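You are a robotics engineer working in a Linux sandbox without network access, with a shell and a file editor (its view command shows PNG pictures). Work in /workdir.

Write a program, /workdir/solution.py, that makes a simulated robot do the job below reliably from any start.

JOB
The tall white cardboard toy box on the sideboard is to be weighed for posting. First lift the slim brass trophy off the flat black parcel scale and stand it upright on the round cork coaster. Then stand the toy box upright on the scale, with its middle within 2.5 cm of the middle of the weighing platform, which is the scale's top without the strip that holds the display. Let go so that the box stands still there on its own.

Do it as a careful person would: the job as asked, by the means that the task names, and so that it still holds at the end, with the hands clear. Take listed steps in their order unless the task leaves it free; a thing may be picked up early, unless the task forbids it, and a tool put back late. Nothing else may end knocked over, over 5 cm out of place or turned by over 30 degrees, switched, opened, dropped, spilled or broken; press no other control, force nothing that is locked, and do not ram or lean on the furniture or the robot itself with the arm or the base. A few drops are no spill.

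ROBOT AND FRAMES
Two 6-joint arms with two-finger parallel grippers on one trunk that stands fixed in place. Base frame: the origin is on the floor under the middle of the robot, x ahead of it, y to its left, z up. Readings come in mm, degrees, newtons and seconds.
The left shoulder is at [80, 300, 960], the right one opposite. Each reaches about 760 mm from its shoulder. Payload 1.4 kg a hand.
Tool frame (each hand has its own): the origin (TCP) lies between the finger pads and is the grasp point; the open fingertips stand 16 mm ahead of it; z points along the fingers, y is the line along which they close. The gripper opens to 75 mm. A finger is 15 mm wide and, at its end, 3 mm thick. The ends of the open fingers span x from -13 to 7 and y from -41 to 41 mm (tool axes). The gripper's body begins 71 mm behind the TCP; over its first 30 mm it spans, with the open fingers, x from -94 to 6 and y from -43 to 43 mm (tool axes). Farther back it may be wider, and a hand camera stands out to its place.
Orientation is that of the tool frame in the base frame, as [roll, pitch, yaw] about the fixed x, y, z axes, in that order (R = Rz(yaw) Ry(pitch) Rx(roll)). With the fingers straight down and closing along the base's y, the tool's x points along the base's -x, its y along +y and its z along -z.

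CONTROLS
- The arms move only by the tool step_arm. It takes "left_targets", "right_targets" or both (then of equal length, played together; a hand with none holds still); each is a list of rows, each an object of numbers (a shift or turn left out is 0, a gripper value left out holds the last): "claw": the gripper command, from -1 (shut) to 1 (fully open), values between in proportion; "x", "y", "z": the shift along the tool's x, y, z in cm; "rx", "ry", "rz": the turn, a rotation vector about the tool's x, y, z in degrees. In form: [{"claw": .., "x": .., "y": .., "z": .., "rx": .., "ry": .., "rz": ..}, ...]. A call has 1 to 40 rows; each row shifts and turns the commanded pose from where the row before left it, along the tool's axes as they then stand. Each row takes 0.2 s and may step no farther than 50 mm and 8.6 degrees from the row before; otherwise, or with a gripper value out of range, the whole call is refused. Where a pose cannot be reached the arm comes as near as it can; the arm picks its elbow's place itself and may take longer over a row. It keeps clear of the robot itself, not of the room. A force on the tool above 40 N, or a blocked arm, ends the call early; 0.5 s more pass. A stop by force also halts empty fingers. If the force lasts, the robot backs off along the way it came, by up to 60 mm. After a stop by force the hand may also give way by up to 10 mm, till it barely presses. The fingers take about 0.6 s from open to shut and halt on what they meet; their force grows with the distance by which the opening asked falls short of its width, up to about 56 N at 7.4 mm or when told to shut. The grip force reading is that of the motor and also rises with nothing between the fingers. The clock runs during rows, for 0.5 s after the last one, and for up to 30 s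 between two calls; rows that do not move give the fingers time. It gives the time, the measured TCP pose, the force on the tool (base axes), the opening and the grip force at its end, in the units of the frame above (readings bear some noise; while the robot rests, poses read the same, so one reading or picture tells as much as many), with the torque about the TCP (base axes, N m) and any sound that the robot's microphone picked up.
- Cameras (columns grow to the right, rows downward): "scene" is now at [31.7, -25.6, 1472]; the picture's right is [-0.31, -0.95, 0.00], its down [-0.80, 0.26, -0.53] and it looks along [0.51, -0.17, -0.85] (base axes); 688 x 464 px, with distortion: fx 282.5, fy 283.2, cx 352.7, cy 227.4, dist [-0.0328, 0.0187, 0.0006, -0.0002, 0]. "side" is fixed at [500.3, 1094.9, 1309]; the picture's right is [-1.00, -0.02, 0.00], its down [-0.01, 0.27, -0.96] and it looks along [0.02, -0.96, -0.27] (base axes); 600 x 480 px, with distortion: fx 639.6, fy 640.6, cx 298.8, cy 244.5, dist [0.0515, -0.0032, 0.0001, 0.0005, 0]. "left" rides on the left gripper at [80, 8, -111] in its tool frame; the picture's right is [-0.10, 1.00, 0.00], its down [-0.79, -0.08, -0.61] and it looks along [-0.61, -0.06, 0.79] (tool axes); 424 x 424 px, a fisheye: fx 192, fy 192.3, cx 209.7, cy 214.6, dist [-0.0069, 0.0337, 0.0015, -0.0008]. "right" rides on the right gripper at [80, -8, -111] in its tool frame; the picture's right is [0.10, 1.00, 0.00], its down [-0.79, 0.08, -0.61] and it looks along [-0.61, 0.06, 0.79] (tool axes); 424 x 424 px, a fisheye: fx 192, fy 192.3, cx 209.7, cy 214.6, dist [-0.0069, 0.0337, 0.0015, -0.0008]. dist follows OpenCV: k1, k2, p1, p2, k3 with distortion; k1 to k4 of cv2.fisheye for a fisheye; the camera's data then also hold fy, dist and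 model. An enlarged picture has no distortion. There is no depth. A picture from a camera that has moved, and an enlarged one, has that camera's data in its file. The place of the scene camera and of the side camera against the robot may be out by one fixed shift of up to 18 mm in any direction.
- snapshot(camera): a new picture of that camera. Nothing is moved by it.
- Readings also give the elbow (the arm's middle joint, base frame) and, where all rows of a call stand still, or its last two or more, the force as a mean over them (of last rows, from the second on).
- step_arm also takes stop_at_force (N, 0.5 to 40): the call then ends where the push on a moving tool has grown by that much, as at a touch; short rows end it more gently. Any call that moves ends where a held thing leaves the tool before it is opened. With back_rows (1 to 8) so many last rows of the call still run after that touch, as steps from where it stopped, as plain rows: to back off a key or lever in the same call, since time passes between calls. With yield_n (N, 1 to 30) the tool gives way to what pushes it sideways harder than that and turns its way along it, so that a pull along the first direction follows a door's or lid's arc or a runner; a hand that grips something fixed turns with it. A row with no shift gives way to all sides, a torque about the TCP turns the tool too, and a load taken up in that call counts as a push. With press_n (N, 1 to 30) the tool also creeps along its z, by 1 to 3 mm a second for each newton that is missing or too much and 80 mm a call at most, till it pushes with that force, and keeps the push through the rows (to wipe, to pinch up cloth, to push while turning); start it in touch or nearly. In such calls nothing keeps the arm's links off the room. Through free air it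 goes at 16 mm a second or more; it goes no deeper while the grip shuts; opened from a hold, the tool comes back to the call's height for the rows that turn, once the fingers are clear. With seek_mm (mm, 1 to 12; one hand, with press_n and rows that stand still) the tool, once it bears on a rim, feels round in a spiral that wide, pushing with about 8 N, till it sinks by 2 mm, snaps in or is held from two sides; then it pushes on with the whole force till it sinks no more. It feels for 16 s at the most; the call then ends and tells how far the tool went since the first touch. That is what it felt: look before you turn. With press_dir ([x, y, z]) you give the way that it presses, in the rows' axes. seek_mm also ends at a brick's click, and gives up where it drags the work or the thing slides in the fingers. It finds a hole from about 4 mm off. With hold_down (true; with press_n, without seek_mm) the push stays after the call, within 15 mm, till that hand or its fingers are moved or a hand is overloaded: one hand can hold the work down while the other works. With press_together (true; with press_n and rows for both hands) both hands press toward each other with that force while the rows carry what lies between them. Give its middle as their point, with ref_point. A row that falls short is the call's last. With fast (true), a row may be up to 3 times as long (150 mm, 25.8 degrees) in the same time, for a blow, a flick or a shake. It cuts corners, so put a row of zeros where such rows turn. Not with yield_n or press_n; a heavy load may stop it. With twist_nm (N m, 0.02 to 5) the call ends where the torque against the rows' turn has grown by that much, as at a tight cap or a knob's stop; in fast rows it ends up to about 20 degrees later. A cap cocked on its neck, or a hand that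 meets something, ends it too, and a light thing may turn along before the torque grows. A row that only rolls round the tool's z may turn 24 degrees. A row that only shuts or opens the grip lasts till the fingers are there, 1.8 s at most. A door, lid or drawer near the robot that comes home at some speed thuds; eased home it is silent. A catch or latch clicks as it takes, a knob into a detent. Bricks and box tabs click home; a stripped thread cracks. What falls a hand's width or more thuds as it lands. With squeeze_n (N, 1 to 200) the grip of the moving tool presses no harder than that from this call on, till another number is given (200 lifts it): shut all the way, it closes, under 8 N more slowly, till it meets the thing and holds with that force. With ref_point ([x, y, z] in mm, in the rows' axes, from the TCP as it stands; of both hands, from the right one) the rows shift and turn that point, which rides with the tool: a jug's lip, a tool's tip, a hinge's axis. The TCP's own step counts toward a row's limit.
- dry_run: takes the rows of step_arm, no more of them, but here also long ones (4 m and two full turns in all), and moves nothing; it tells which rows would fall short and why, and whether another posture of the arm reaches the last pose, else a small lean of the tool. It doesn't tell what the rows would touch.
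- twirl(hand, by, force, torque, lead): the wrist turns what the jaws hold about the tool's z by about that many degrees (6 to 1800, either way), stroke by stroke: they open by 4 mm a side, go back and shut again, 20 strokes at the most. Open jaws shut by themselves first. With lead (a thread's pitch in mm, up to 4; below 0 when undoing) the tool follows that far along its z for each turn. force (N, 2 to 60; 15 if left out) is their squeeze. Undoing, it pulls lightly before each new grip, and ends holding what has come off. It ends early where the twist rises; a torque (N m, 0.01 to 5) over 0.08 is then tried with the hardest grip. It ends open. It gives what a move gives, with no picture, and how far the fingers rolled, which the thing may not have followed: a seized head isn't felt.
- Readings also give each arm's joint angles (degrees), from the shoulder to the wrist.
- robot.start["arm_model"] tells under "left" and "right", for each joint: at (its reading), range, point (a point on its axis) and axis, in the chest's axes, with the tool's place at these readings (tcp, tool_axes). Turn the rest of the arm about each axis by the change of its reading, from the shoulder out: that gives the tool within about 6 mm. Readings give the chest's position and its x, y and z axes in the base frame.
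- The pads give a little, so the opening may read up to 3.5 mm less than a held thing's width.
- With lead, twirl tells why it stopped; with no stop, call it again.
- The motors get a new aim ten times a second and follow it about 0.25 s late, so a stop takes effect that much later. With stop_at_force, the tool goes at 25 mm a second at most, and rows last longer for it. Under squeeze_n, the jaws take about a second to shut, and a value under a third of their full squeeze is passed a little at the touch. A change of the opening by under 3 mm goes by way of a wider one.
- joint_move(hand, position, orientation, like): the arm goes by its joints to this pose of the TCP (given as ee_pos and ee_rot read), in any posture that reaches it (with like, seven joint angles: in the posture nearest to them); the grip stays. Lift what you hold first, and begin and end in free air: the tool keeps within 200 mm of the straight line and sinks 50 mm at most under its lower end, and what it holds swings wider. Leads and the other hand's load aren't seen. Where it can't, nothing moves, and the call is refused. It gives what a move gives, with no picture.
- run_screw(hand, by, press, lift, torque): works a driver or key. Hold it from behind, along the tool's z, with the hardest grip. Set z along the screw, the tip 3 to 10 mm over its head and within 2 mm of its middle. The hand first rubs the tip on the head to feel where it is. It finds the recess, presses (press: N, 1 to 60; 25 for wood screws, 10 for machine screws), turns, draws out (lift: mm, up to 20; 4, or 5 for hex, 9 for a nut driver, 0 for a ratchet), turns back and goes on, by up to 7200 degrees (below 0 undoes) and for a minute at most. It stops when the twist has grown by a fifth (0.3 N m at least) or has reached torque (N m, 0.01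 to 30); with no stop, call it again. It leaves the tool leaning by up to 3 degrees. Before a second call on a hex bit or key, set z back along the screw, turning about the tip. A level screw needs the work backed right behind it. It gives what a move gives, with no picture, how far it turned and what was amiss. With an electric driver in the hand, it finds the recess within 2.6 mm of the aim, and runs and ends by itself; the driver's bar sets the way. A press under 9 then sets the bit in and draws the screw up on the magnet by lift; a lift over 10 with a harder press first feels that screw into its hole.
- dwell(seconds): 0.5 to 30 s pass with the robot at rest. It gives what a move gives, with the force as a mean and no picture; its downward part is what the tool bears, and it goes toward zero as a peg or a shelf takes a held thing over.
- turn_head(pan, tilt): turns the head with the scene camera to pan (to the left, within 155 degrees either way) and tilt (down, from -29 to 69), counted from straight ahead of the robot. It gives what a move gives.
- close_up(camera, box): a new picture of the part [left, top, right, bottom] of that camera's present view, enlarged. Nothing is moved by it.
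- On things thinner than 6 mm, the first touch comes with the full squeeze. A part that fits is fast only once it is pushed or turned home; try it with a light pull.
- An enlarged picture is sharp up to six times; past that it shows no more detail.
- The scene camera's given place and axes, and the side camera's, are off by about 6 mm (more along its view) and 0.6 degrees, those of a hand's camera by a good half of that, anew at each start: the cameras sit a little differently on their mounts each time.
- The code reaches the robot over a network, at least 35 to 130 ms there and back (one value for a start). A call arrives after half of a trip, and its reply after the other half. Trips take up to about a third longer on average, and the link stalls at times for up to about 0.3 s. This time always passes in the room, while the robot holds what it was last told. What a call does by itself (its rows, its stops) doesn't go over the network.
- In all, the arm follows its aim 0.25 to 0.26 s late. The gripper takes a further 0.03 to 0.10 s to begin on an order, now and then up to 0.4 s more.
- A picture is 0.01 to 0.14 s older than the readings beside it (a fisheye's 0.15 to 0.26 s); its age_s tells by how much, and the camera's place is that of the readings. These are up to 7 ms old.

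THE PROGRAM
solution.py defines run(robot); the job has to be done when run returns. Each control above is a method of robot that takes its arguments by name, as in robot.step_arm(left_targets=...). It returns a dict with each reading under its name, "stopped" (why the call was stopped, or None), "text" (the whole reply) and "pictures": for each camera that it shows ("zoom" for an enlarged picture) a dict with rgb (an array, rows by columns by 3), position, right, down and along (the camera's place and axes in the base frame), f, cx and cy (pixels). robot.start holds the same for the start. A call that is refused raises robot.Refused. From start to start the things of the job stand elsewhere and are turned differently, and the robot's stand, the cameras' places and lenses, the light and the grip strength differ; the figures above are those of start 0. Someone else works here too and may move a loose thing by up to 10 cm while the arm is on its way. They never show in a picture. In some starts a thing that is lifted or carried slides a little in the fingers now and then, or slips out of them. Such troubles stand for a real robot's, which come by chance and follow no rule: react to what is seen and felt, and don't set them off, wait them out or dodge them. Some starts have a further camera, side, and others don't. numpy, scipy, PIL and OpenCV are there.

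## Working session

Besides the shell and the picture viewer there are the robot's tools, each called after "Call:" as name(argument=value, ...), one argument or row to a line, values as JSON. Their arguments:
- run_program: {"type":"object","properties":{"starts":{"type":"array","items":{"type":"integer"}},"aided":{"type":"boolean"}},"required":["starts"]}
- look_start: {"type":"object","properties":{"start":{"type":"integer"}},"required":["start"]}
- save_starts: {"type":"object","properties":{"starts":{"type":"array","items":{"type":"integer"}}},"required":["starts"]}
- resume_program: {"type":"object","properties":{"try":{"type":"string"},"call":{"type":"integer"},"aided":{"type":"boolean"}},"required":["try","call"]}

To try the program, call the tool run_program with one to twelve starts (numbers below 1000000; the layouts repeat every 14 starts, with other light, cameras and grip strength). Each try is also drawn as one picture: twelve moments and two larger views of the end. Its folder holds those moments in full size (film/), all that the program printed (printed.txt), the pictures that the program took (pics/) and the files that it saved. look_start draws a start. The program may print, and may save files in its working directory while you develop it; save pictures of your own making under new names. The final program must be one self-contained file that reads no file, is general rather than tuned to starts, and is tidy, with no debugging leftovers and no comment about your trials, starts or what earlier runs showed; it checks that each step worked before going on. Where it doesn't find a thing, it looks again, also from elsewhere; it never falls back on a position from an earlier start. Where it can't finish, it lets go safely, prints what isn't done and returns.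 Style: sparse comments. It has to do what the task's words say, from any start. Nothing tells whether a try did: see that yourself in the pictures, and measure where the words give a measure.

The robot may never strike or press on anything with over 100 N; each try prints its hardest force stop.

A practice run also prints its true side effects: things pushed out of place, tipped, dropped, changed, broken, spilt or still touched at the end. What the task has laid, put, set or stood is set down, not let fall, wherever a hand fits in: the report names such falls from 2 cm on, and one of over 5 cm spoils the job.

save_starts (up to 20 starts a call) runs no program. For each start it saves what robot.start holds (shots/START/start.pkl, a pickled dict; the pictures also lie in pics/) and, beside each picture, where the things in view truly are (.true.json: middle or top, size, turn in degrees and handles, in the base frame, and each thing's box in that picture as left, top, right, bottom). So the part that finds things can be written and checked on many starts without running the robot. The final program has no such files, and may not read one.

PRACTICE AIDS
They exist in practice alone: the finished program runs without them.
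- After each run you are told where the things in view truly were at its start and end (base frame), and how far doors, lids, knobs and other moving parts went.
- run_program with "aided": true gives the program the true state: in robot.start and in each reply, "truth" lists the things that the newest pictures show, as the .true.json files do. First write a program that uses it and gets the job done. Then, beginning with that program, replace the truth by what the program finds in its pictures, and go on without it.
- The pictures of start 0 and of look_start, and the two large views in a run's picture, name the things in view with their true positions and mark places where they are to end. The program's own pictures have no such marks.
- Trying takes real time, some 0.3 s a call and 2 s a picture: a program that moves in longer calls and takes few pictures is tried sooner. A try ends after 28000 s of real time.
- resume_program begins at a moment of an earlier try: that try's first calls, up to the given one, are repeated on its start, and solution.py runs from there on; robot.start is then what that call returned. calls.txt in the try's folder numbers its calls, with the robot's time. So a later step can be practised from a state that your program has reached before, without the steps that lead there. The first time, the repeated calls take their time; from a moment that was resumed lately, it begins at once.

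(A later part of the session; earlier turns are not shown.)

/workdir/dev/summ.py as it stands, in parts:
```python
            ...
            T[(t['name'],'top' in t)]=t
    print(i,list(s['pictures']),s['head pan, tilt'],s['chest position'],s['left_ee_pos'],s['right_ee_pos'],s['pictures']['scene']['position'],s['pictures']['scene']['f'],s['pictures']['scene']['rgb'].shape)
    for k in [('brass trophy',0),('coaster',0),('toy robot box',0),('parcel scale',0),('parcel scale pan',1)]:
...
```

```bash
cd /workdir; head -42 runs/003_start0/printed.txt | cut -c1-200; python3 - <<'E'
import pickle,cv2,numpy as np
L=pickle.load(open('runs/003_start0/log.pkl','rb'))
def g(im): return (255*(im[:,:,::-1]/255.)**.7).astype(np.uint8)
def sheet(tags,out):
    rows=[]
    for o in L:
        if o['tag'] in tags:
            ims=[g(o['hand']['pictures']['right']['rgb']),g(o['hz']['pictures']['zoom']['rgb']),g(o['sz']['pictures']['zoom']['rgb']),g(o['dz']['pictures']['zoom']['rgb'])]
            ims=[cv2.resize(i,(int(i.shape[1]*340/i.shape[0]),340),interpolation=cv2.INTER_AREA) for i in ims]
            r=np.hstack(ims); cv2.putText(r,o['tag'],(5,20),0,.7,(0,255,255),2); rows.append(r)
    w=min(r.shape[1] for r in rows)
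    cv2.imwrite(out,np.vstack([r[:,:w] for r in rows]))
sheet(['pre','pre2','lift','over'],'dev/t.png')
sheet(['bpre','bpre2','blift','bopen'],'dev/t2.png')
E
```

```text
left t 3.0 cmd [280. 380. 900.] err [ 1.8  0.1 -1.3] [0.2 0.1 0.2] F [3.7, -0.1, 1.3] T [0.01, 0.0, 0.07] w 75.0 0.0 None []
right t 4.6 cmd [ 290. -300.  900.] err [ 2.1 -0.4 -2.2] [ 0.  -0.1  0. ] F [3.4, 0.7, 0.3] T [0.0, -0.05, -0.03] w 75.0 0.1 None []
right t 7.1 cmd [ 380. -300. 1010.] err [ 0.6 -0.5  1.6] [ 0.   0.3 -0.1] F [0.9, 0.6, 1.6] T [-0.01, 0.05, -0.03] w 75.0 0.0 None []
right t 9.7 cmd [ 537.7 -121.3 1038.9] err [-0.8 -1.7  0.6] [ 0.4 -0.3 -0.6] F [-3.8, -1.8, -1.3] T [0.06, -0.04, -0.01] w 75.0 0.0 None []
right t 10.7 cmd [ 537.7 -121.3 1038.9] err [-0.7 -1.7  0.7] [ 0.4 -0.3 -0.6] F [-4.9, -2.3, -2.7] T [0.06, -0.05, -0.04] w 75.0 0.0 None []
right t 11.6 cmd [ 537.7 -121.3 1038.9] err [-0.7 -1.6  0.8] [ 0.4 -0.3 -0.6] F [-4.4, -1.4, -1.2] T [0.05, -0.07, -0.05] w 75.0 0.1 None []
pre [ 537.  -122.9 1039.7] [('brass ', [648.0, -80.0, 949.0], -90.0, 0), ('toy ro', [620.0, -260.0, 958.0], 0.0, 0)]
right t 13.2 cmd [ 589.2 -100.6 1012.8] err [-3.3 -3.1 -1.4] [ 0.   0.8 -0.6] F [-4.8, -1.7, -1.8] T [-0.02, 0.06, -0.01] w 75.0 0.1 None []
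pre2 [ 585.9 -103.7 1011.4] [('brass ', [648.0, -80.0, 949.0], -90.0, 0), ('toy ro', [620.0, -260.0, 958.0], 0.0, 0)]
right t 15.1 cmd [651.3 -76.9 985.4] err [-1.1 -1.9  6.2] [ 0.5 -0.5 -0.6] F [-6.9, -3.0, -1.8] T [0.01, -0.06, -0.04] w 75.0 0.2 None []
at [650.2 -78.8 991.6] [('brass ', [648.0, -80.0, 949.0], -90.0, 0), ('toy ro', [620.0, -260.0, 958.0], 0.0, 0)]
grip -1 39.9 55.7 [-1.23210125 -1.58139843  6.47634765] [-7.3, -1.9, -0.8] None
shut [650.1 -78.5 991.9] [('brass ', [648.0, -79.0, 950.0], -90.0, 1), ('toy ro', [620.0, -260.0, 958.0], 0.0, 0)]
right t 18.5 cmd [ 651.3  -76.9 1010.4] err [ -6.4  -4.1 -16.5] [-0.8  2.9 -0.5] F [-7.3, -3.4, -2.3] T [0.07, -0.12, -0.08] w 39.9 56.1 None []
lift [644.9 -81.  993.9] [('brass ', [642.0, -81.0, 950.0], -90.0, 2), ('toy ro', [620.0, -260.0, 958.0], 0.0, 0)]
right t 22.0 cmd [ 542.3  120.1 1010.4] err [ -6.9  -8.4 -24.9] [-3.   3.5 -0.2] F [-5.3, -5.7, -2.9] T [0.03, -0.11, 0.01] w 39.9 55.4 None []
over [535.4 111.7 985.5] [('brass ', [533.0, 113.0, 939.0], -69.0, 4), ('toy ro', [620.0, -260.0, 958.0], 0.0, 0)]
right t 23.4 cmd [ 542.3  120.1 1005.4] err [ -7.   -8.2 -20.1] [-2.9  3.4 -0.2] F [-2.7, -3.4, -1.1] T [-0.12, 0.12, 0.03] w 39.9 55.9 None []
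right t 24.6 cmd [ 542.3  120.1 1000.4] err [ -6.2  -7.5 -15.5] [-2.7  3.1 -0.2] F [-0.1, 0.2, 0.7] T [-0.11, 0.11, -0.01] w 39.9 55.9 None []
right t 25.7 cmd [542.3 120.1 995.4] err [ -4.5  -5.9 -11.4] [-2.   2.3 -0.2] F [1.9, 0.3, -0.1] T [-0.12, 0.14, 0.01] w 39.9 55.6 None []
right t 26.9 cmd [542.3 120.1 990.4] err [-2.3 -4.3 -6.8] [-1.2  1.4 -0.2] F [1.7, 0.6, 0.5] T [-0.04, 0.1, -0.02] w 39.9 55.5 None []
right t 28.0 cmd [542.3 120.1 985.4] err [-1.2 -3.5 -2.1] [-0.8  0.9 -0.2] F [1.4, 1.3, 1.3] T [-0.08, 0.05, -0.03] w 39.9 55.3 None []
right t 29.2 cmd [542.3 120.1 980.4] err [-0.6 -2.7  2.9] [-0.5  0.5 -0.2] F [0.4, 1.3, 1.0] T [-0.1, 0.11, -0.01] w 39.9 55.3 None []
right t 30.3 cmd [542.3 120.1 975.4] err [ 0.9 -1.7  7.4] [ 0.1 -0.2 -0.2] F [1.4, 1.2, 1.8] T [-0.1, 0.06, -0.03] w 39.9 55.4 None []
right t 31.5 cmd [542.3 120.1 970.4] err [ 2.2 -0.7 12. ] [ 0.8 -0.9 -0.2] F [1.2, 1.0, 1.9] T [-0.08, 0.06, 0.03] w 39.9 55.6 None []
right t 32.6 cmd [542.3 120.1 965.4] err [ 2.7  0.3 16.7] [ 1.1 -1.3 -0.2] F [0.3, -0.6, 3.3] T [-0.08, 0.06, -0.02] w 39.9 55.4 None []
down [545.  120.4 982.1] [('brass ', [539.0, 120.0, 939.0], -70.0, 4), ('toy ro', [620.0, -260.0, 958.0], 0.0, 0)]
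grip 1 74.9 0.0 [ 1.56789875 -0.68139843 12.27634765] [-0.5, -1.0, 2.4] None
open [543.9 119.4 977.7] [('brass ', [536.0, 115.0, 937.0], -70.0, 0), ('toy ro', [620.0, -260.0, 958.0], 0.0, 0)]
right t 36.0 cmd [ 467.1   54.6 1011.9] err [ 3.1  0.8 -0.8] [ 0.1 -0.2  0.1] F [3.3, 2.3, 0.3] T [0.03, -0.06, 0.06] w 74.9 0.0 None []
back [ 470.2   55.4 1011.1] [('brass ', [536.0, 115.0, 937.0], -70.0, 0), ('toy ro', [620.0, -260.0, 958.0], 0.0, 0)]
right t 38.2 cmd [ 400. -100. 1030.] err [3.7 2.9 3. ] [ 0.3 -0.9  0.1] F [3.1, 2.3, 0.7] T [0.06, -0.05, -0.02] w 74.9 0.1 None []
right t 40.2 cmd [ 451.3 -260.  1011. ] err [1.1 2.1 3.4] [-0.3 -0.2  0.3] F [-0.5, 1.4, 1.8] T [-0.05, 0.11, 0.0] w 74.9 0.0 None []
bpre [ 452.4 -257.9 1014.4] [('brass ', [536.0, 115.0, 937.0], -70.0, 0), ('toy ro', [620.0, -260.0, 958.0], 0.0, 0)]
right t 41.8 cmd [ 514.2 -262.1  996.4] err [-3.8  0.2 -3.9] [-0.1  0.8  0. ] F [-4.3, 1.0, -0.2] T [-0.01, 0.11, -0.03] w 74.9 0.0 None []
bpre2 [ 510.4 -261.9  992.5] [('brass ', [536.0, 115.0, 937.0], -70.0, 0), ('toy ro', [620.0, -260.0, 958.0], 0.0, 0)]
right t 44.0 cmd [ 602.8 -260.2  988.9] err [-1.7  0.7  2.8] [ 0.3 -0.5 -0.1] F [-5.1, 0.1, -0.9] T [0.04, -0.09, -0.07] w 74.9 0.1 None []
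bat [ 601.1 -259.5  991.7] [('brass ', [536.0, 115.0, 937.0], -70.0, 0), ('toy ro', [620.0, -260.0, 958.0], 0.0, 0)]
grip -1 48.3 48.6 [-1.67017804  1.5         2.69267825] [-4.2, 0.0, -0.7] None
bshut [ 601.1 -258.7  991.6] [('brass ', [536.0, 115.0, 937.0], -70.0, 0), ('toy ro', [620.0, -260.0, 958.0], 0.0, 1)]
right t 47.6 cmd [ 602.8 -260.2 1033.9] err [ -5.8   1.  -29.9] [-0.1  4.7  0.2] F [-0.1, -0.8, -5.3] T [0.09, -0.01, -0.04] w 47.9 45.6 None []
blift [ 597.  -259.2 1004. ] [('brass ', [536.0, 115.0, 937.0], -70.0, 0), ('toy ro', [615.0, -262.0, 967.0], 2.0, 4)]
```

View /workdir/dev/t.png

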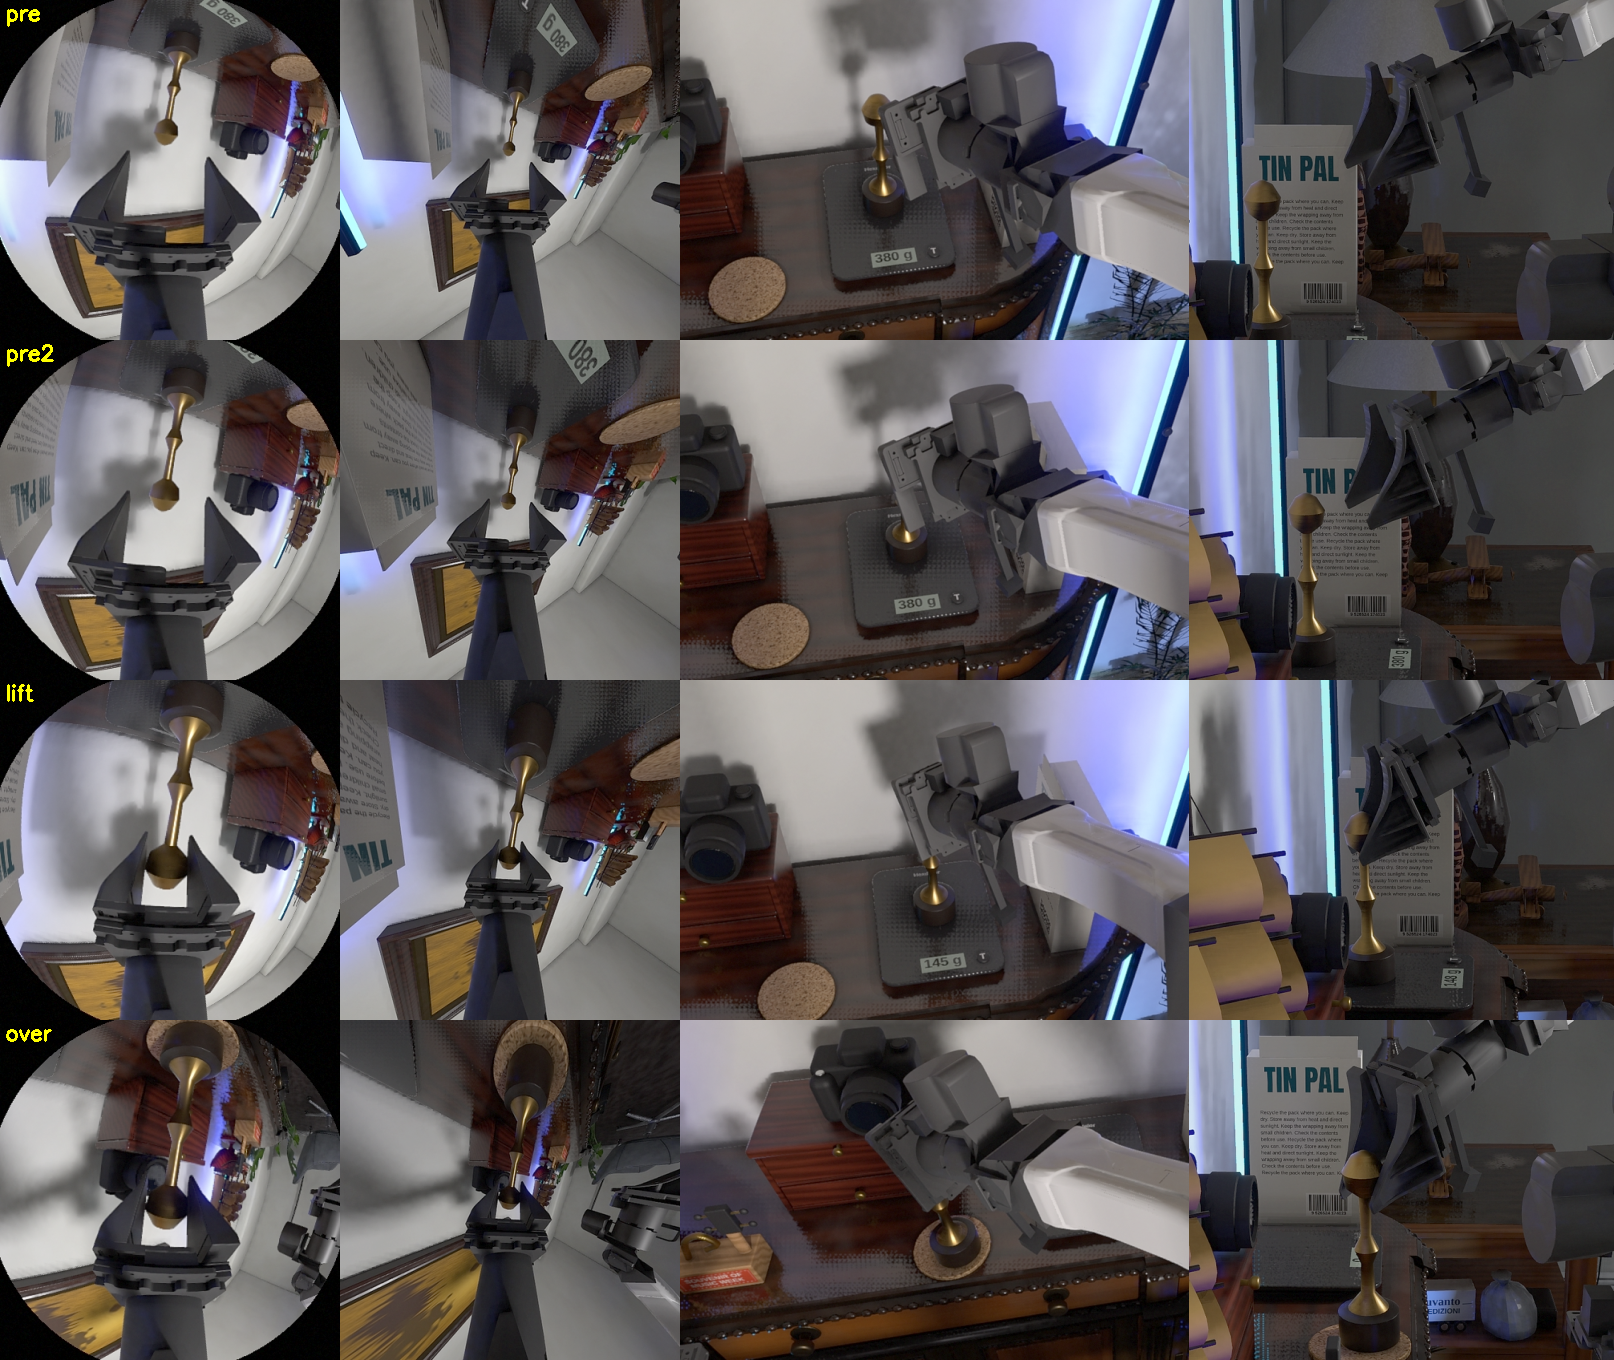

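View /workdir/dev/t2.png

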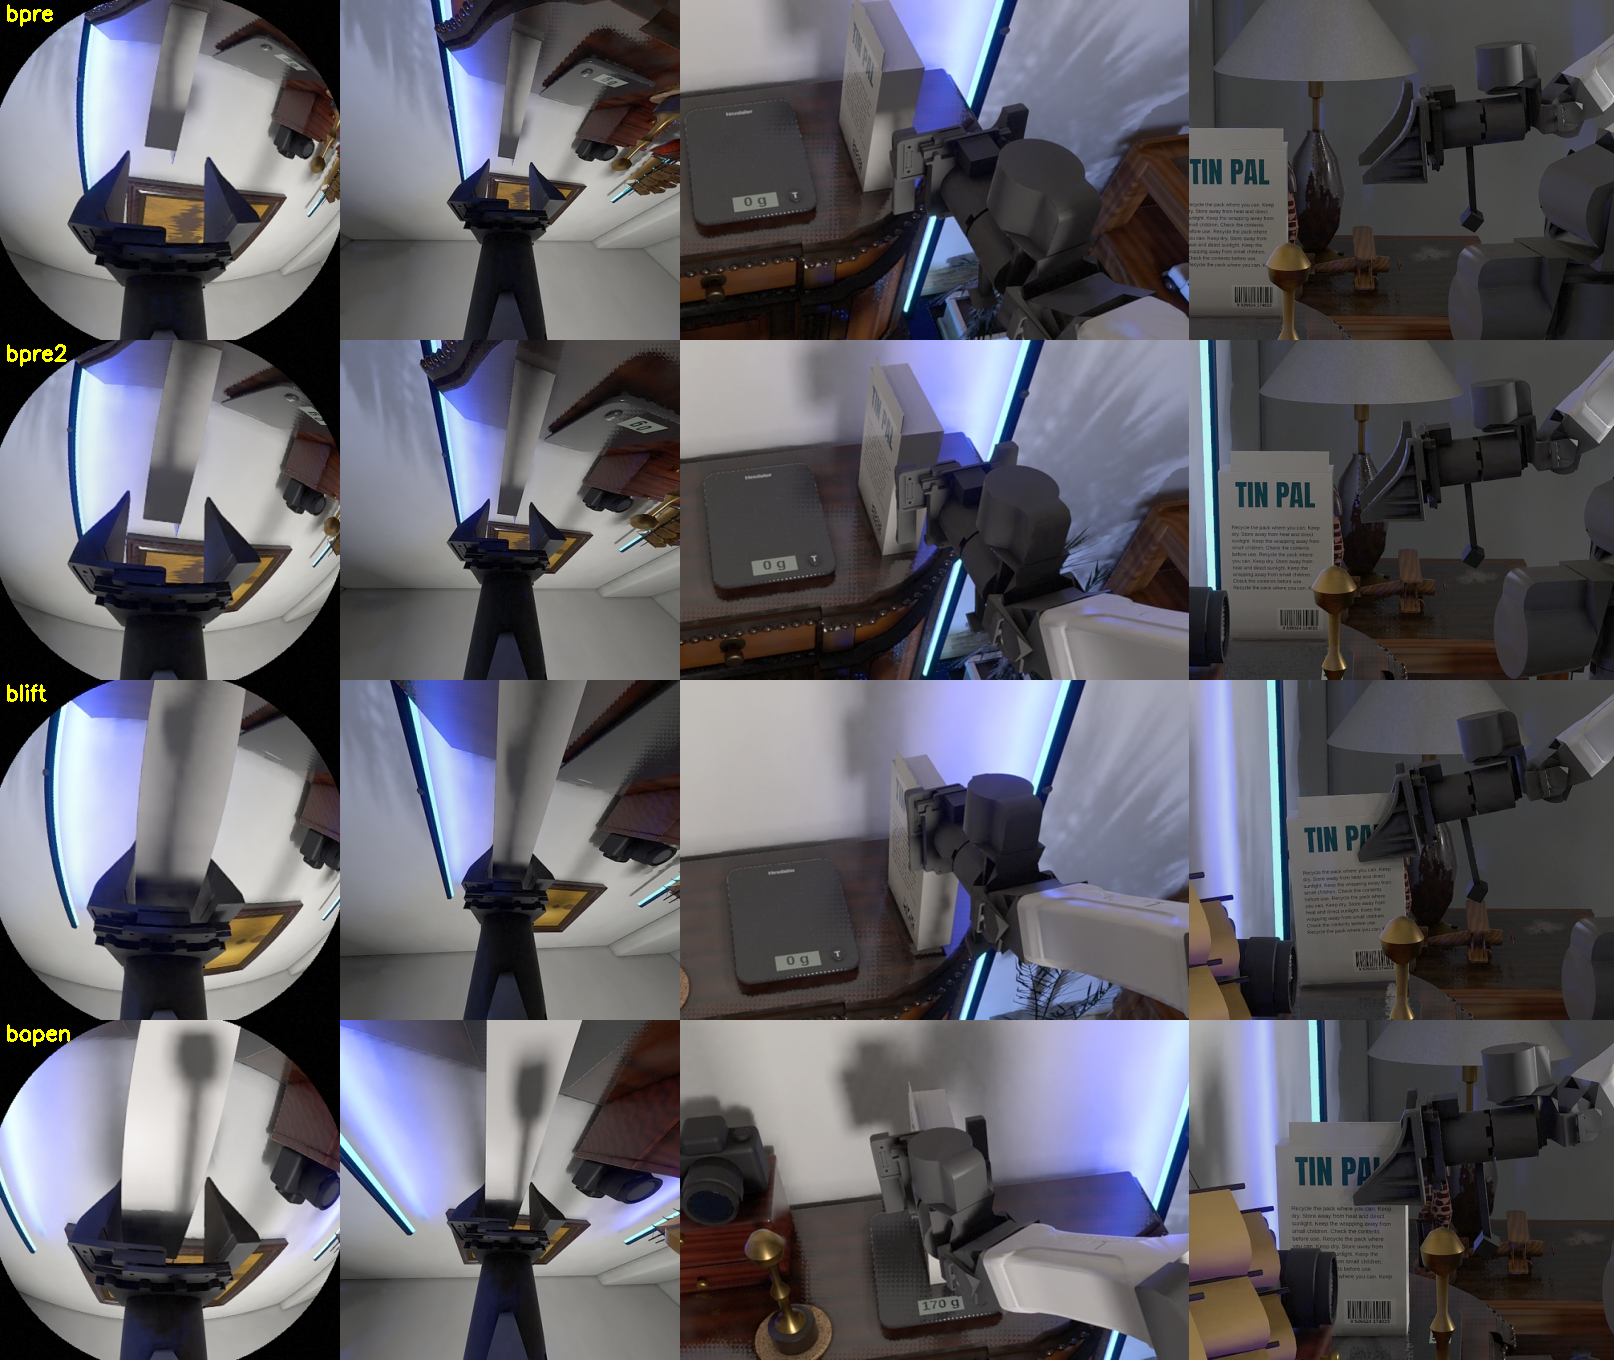

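```bash
cd /workdir; cat > dev/rect.py <<'E'
import pickle,cv2,numpy as np
O=pickle.load(open('runs/002_start0/out.pkl','rb'))
def proj(c,P):
    d=np.asarray(P,float)-c['position']
    return np.stack([c['cx']+c['f']*(d@c['right'])/(d@c['along']),c['cy']+c['f']*(d@c['down'])/(d@c['along'])],-1)
def rect(c,o,a,b,ra,rb,s):
    A,B=np.meshgrid(np.arange(*ra,1/s),np.arange(*rb,1/s))
    uv=proj(c,np.array(o)+A[...,None]*np.array(a)+B[...,None]*np.array(b)).astype(np.float32)
    im=cv2.remap(c['rgb'][:,:,::-1].copy(),uv[...,0],uv[...,1],cv2.INTER_CUBIC)
    im=(255*(im/255.)**.6).astype(np.uint8)
    for x in range(-300,300,10):
        u=int((x-ra[0])*s); cv2.line(im,(u,0),(u,8),(0,255,0)); 
        if x%20==0: cv2.putText(im,str(x),(u-8,20),0,.3,(0,255,0))
        v=int((x-rb[0])*s); cv2.line(im,(0,v),(8,v),(0,255,0))
        if x%20==0: cv2.putText(im,str(x),(10,v+3),0,.3,(0,255,0))
    return im
z=[o['pictures'].get('zoom') for o in O]
a=rect(z[5],[648,-80,852],[-1,0,0],[0,0,-1],(-60,60),(-230,30),3.5)
b=rect(z[2],[630,-80,852],[0,-1,0],[-1,0,0],(-110,110),(-130,130),3.5)
c=rect(z[6],[620,-234,835],[-1,0,0],[0,0,-1],(-90,90),(-280,-20),3.5)
cv2.imwrite('dev/t.png',np.hstack([a,b,c]))
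E
python3 dev/rect.py
```

```text
(no output)
```

View /workdir/dev/t.png

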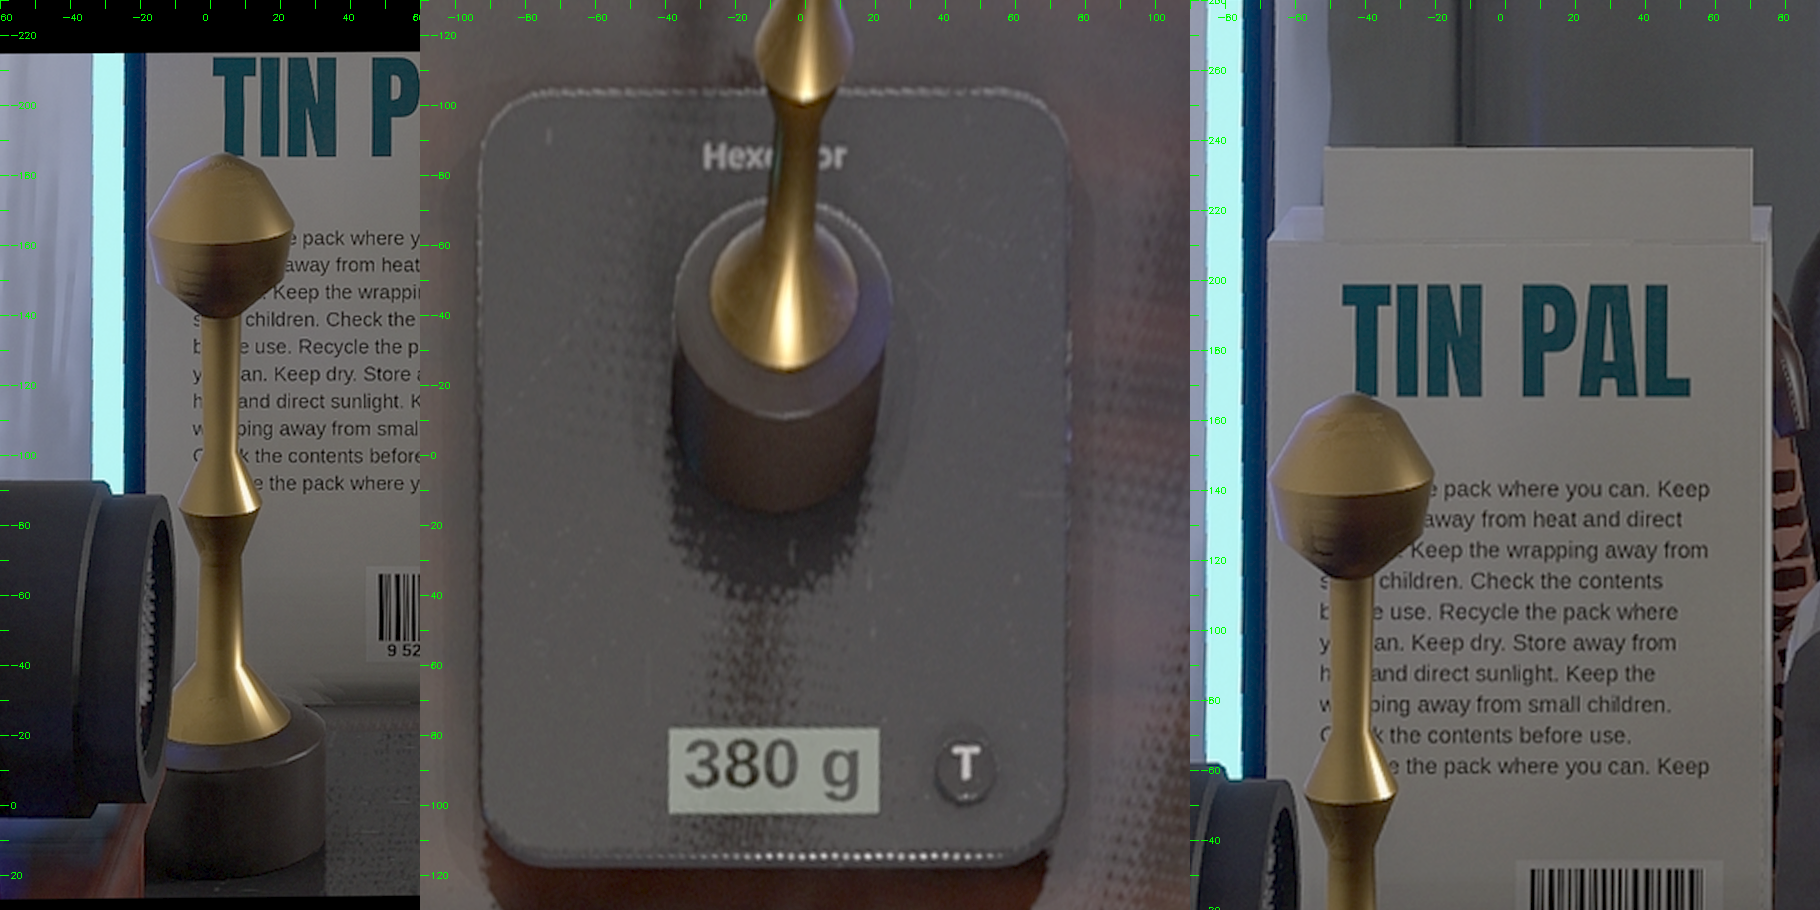

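Call:
save_starts(
  starts=[20,21,22,23,24,25,26,27,28,29,30,31,32,33,34,35,36,37,38,39],
)

```text
shots/20: start.pkl, pics/000_scene.true.json, pics/000_right.true.json, pics/000_left.true.json, pics/000_side.true.json
shots/21: start.pkl, pics/000_scene.true.json, pics/000_right.true.json, pics/000_left.true.json, pics/000_side.true.json
shots/22: start.pkl, pics/000_scene.true.json, pics/000_right.true.json, pics/000_left.true.json, pics/000_side.true.json
shots/23: start.pkl, pics/000_scene.true.json, pics/000_right.true.json, pics/000_left.true.json, pics/000_side.true.json
shots/24: start.pkl, pics/000_scene.true.json, pics/000_right.true.json, pics/000_left.true.json, pics/000_side.true.json
shots/25: start.pkl, pics/000_scene.true.json, pics/000_right.true.json, pics/000_left.true.json, pics/000_side.true.json
shots/26: start.pkl, pics/000_scene.true.json, pics/000_right.true.json, pics/000_left.true.json, pics/000_side.true.json
shots/27: start.pkl, pics/000_scene.true.json, pics/000_right.true.json, pics/000_left.true.json, pics/000_side.true.json
shots/28: start.pkl, pics/000_scene.true.json, pics/000_right.true.json, pics/000_left.true.json, pics/000_side.true.json
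shots/29: start.pkl, pics/000_scene.true.json, pics/000_right.true.json, pics/000_left.true.json, pics/000_side.true.json
shots/30: start.pkl, pics/000_scene.true.json, pics/000_right.true.json, pics/000_left.true.json, pics/000_side.true.json
shots/31: start.pkl, pics/000_scene.true.json, pics/000_right.true.json, pics/000_left.true.json, pics/000_side.true.json
shots/32: start.pkl, pics/000_scene.true.json, pics/000_right.true.json, pics/000_left.true.json, pics/000_side.true.json
shots/33: start.pkl, pics/000_scene.true.json, pics/000_right.true.json, pics/000_left.true.json, pics/000_side.true.json
shots/34: start.pkl, pics/000_scene.true.json, pics/000_right.true.json, pics/000_left.true.json, pics/000_side.true.json
shots/35: start.pkl, pics/000_scene.true.json, pics/000_right.true.json, pics/000_left.true.json, pics/000_side.true.json
shots/36: start.pkl, pics/000_scene.true.json, pics/000_right.true.json, pics/000_left.true.json, pics/000_side.true.json
shots/37: start.pkl, pics/000_scene.true.json, pics/000_right.true.json, pics/000_left.true.json, pics/000_side.true.json
shots/38: start.pkl, pics/000_scene.true.json, pics/000_right.true.json, pics/000_left.true.json, pics/000_side.true.json
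shots/39: start.pkl, pics/000_scene.true.json, pics/000_right.true.json, pics/000_left.true.json, pics/000_side.true.json
```

```bash
cd /workdir; python3 - <<'E'
import pickle,json,cv2,numpy as np
tiles=[]
for i in range(40):
    s=pickle.load(open(f'shots/{i}/start.pkl','rb'))
    T={t['name']:t for t in json.load(open(f'shots/{i}/pics/000_scene.true.json'))['things'] if 'box' in t}
    im=s['pictures']['scene']['rgb']
    b=np.array([T[n]['box'] for n in ('coaster','toy robot box','brass trophy')])
    l,t,r,bo=b[:,0].min()-10,b[:,1].min()-10,b[:,2].max()+10,b[:,3].max()+10
    c=cv2.resize(im[max(t,0):bo,l:r,::-1],(200,150),interpolation=cv2.INTER_AREA); cv2.putText(c,str(i)+('' if 'side' in s['pictures'] else ' noside'),(2,12),0,.4,(0,255,255)); tiles.append(c)
    l,t,r,bo=T['coaster']['box']; cork=im[(t+bo)//2-5:(t+bo)//2+5,(l+r)//2-5:(l+r)//2+5].reshape(-1,3).mean(0)
    if i<12: print(i,cork.round(),s['pictures']['right']['f'],s['pictures']['right']['cx'],s['pictures']['right']['cy'],s['pictures']['right']['dist'])
cv2.imwrite('dev/t.png',np.vstack([np.hstack(tiles[k:k+8]) for k in range(0,40,8)]))
E
```

```text
0 [90. 65. 47.] 192.0 209.7 214.6 [-0.0069  0.0337  0.0015 -0.0008]
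1 [74. 53. 38.] 192.0 209.7 214.6 [-0.0069  0.0337  0.0015 -0.0008]
2 [72. 57. 43.] 192.0 209.7 214.6 [-0.0069  0.0337  0.0015 -0.0008]
3 [84. 61. 42.] 192.0 209.7 214.6 [-0.0069  0.0337  0.0015 -0.0008]
4 [115.  85.  57.] 192.0 209.7 214.6 [-0.0069  0.0337  0.0015 -0.0008]
5 [66. 50. 36.] 192.0 209.7 214.6 [-0.0069  0.0337  0.0015 -0.0008]
6 [84. 63. 43.] 192.0 209.7 214.6 [-0.0069  0.0337  0.0015 -0.0008]
7 [67. 47. 32.] 192.0 209.7 214.6 [-0.0069  0.0337  0.0015 -0.0008]
8 [101.  75.  53.] 192.0 209.7 214.6 [-0.0069  0.0337  0.0015 -0.0008]
9 [83. 62. 44.] 192.0 209.7 214.6 [-0.0069  0.0337  0.0015 -0.0008]
10 [89. 65. 46.] 192.0 209.7 214.6 [-0.0069  0.0337  0.0015 -0.0008]
11 [78. 60. 42.] 192.0 209.7 214.6 [-0.0069  0.0337  0.0015 -0.0008]
```

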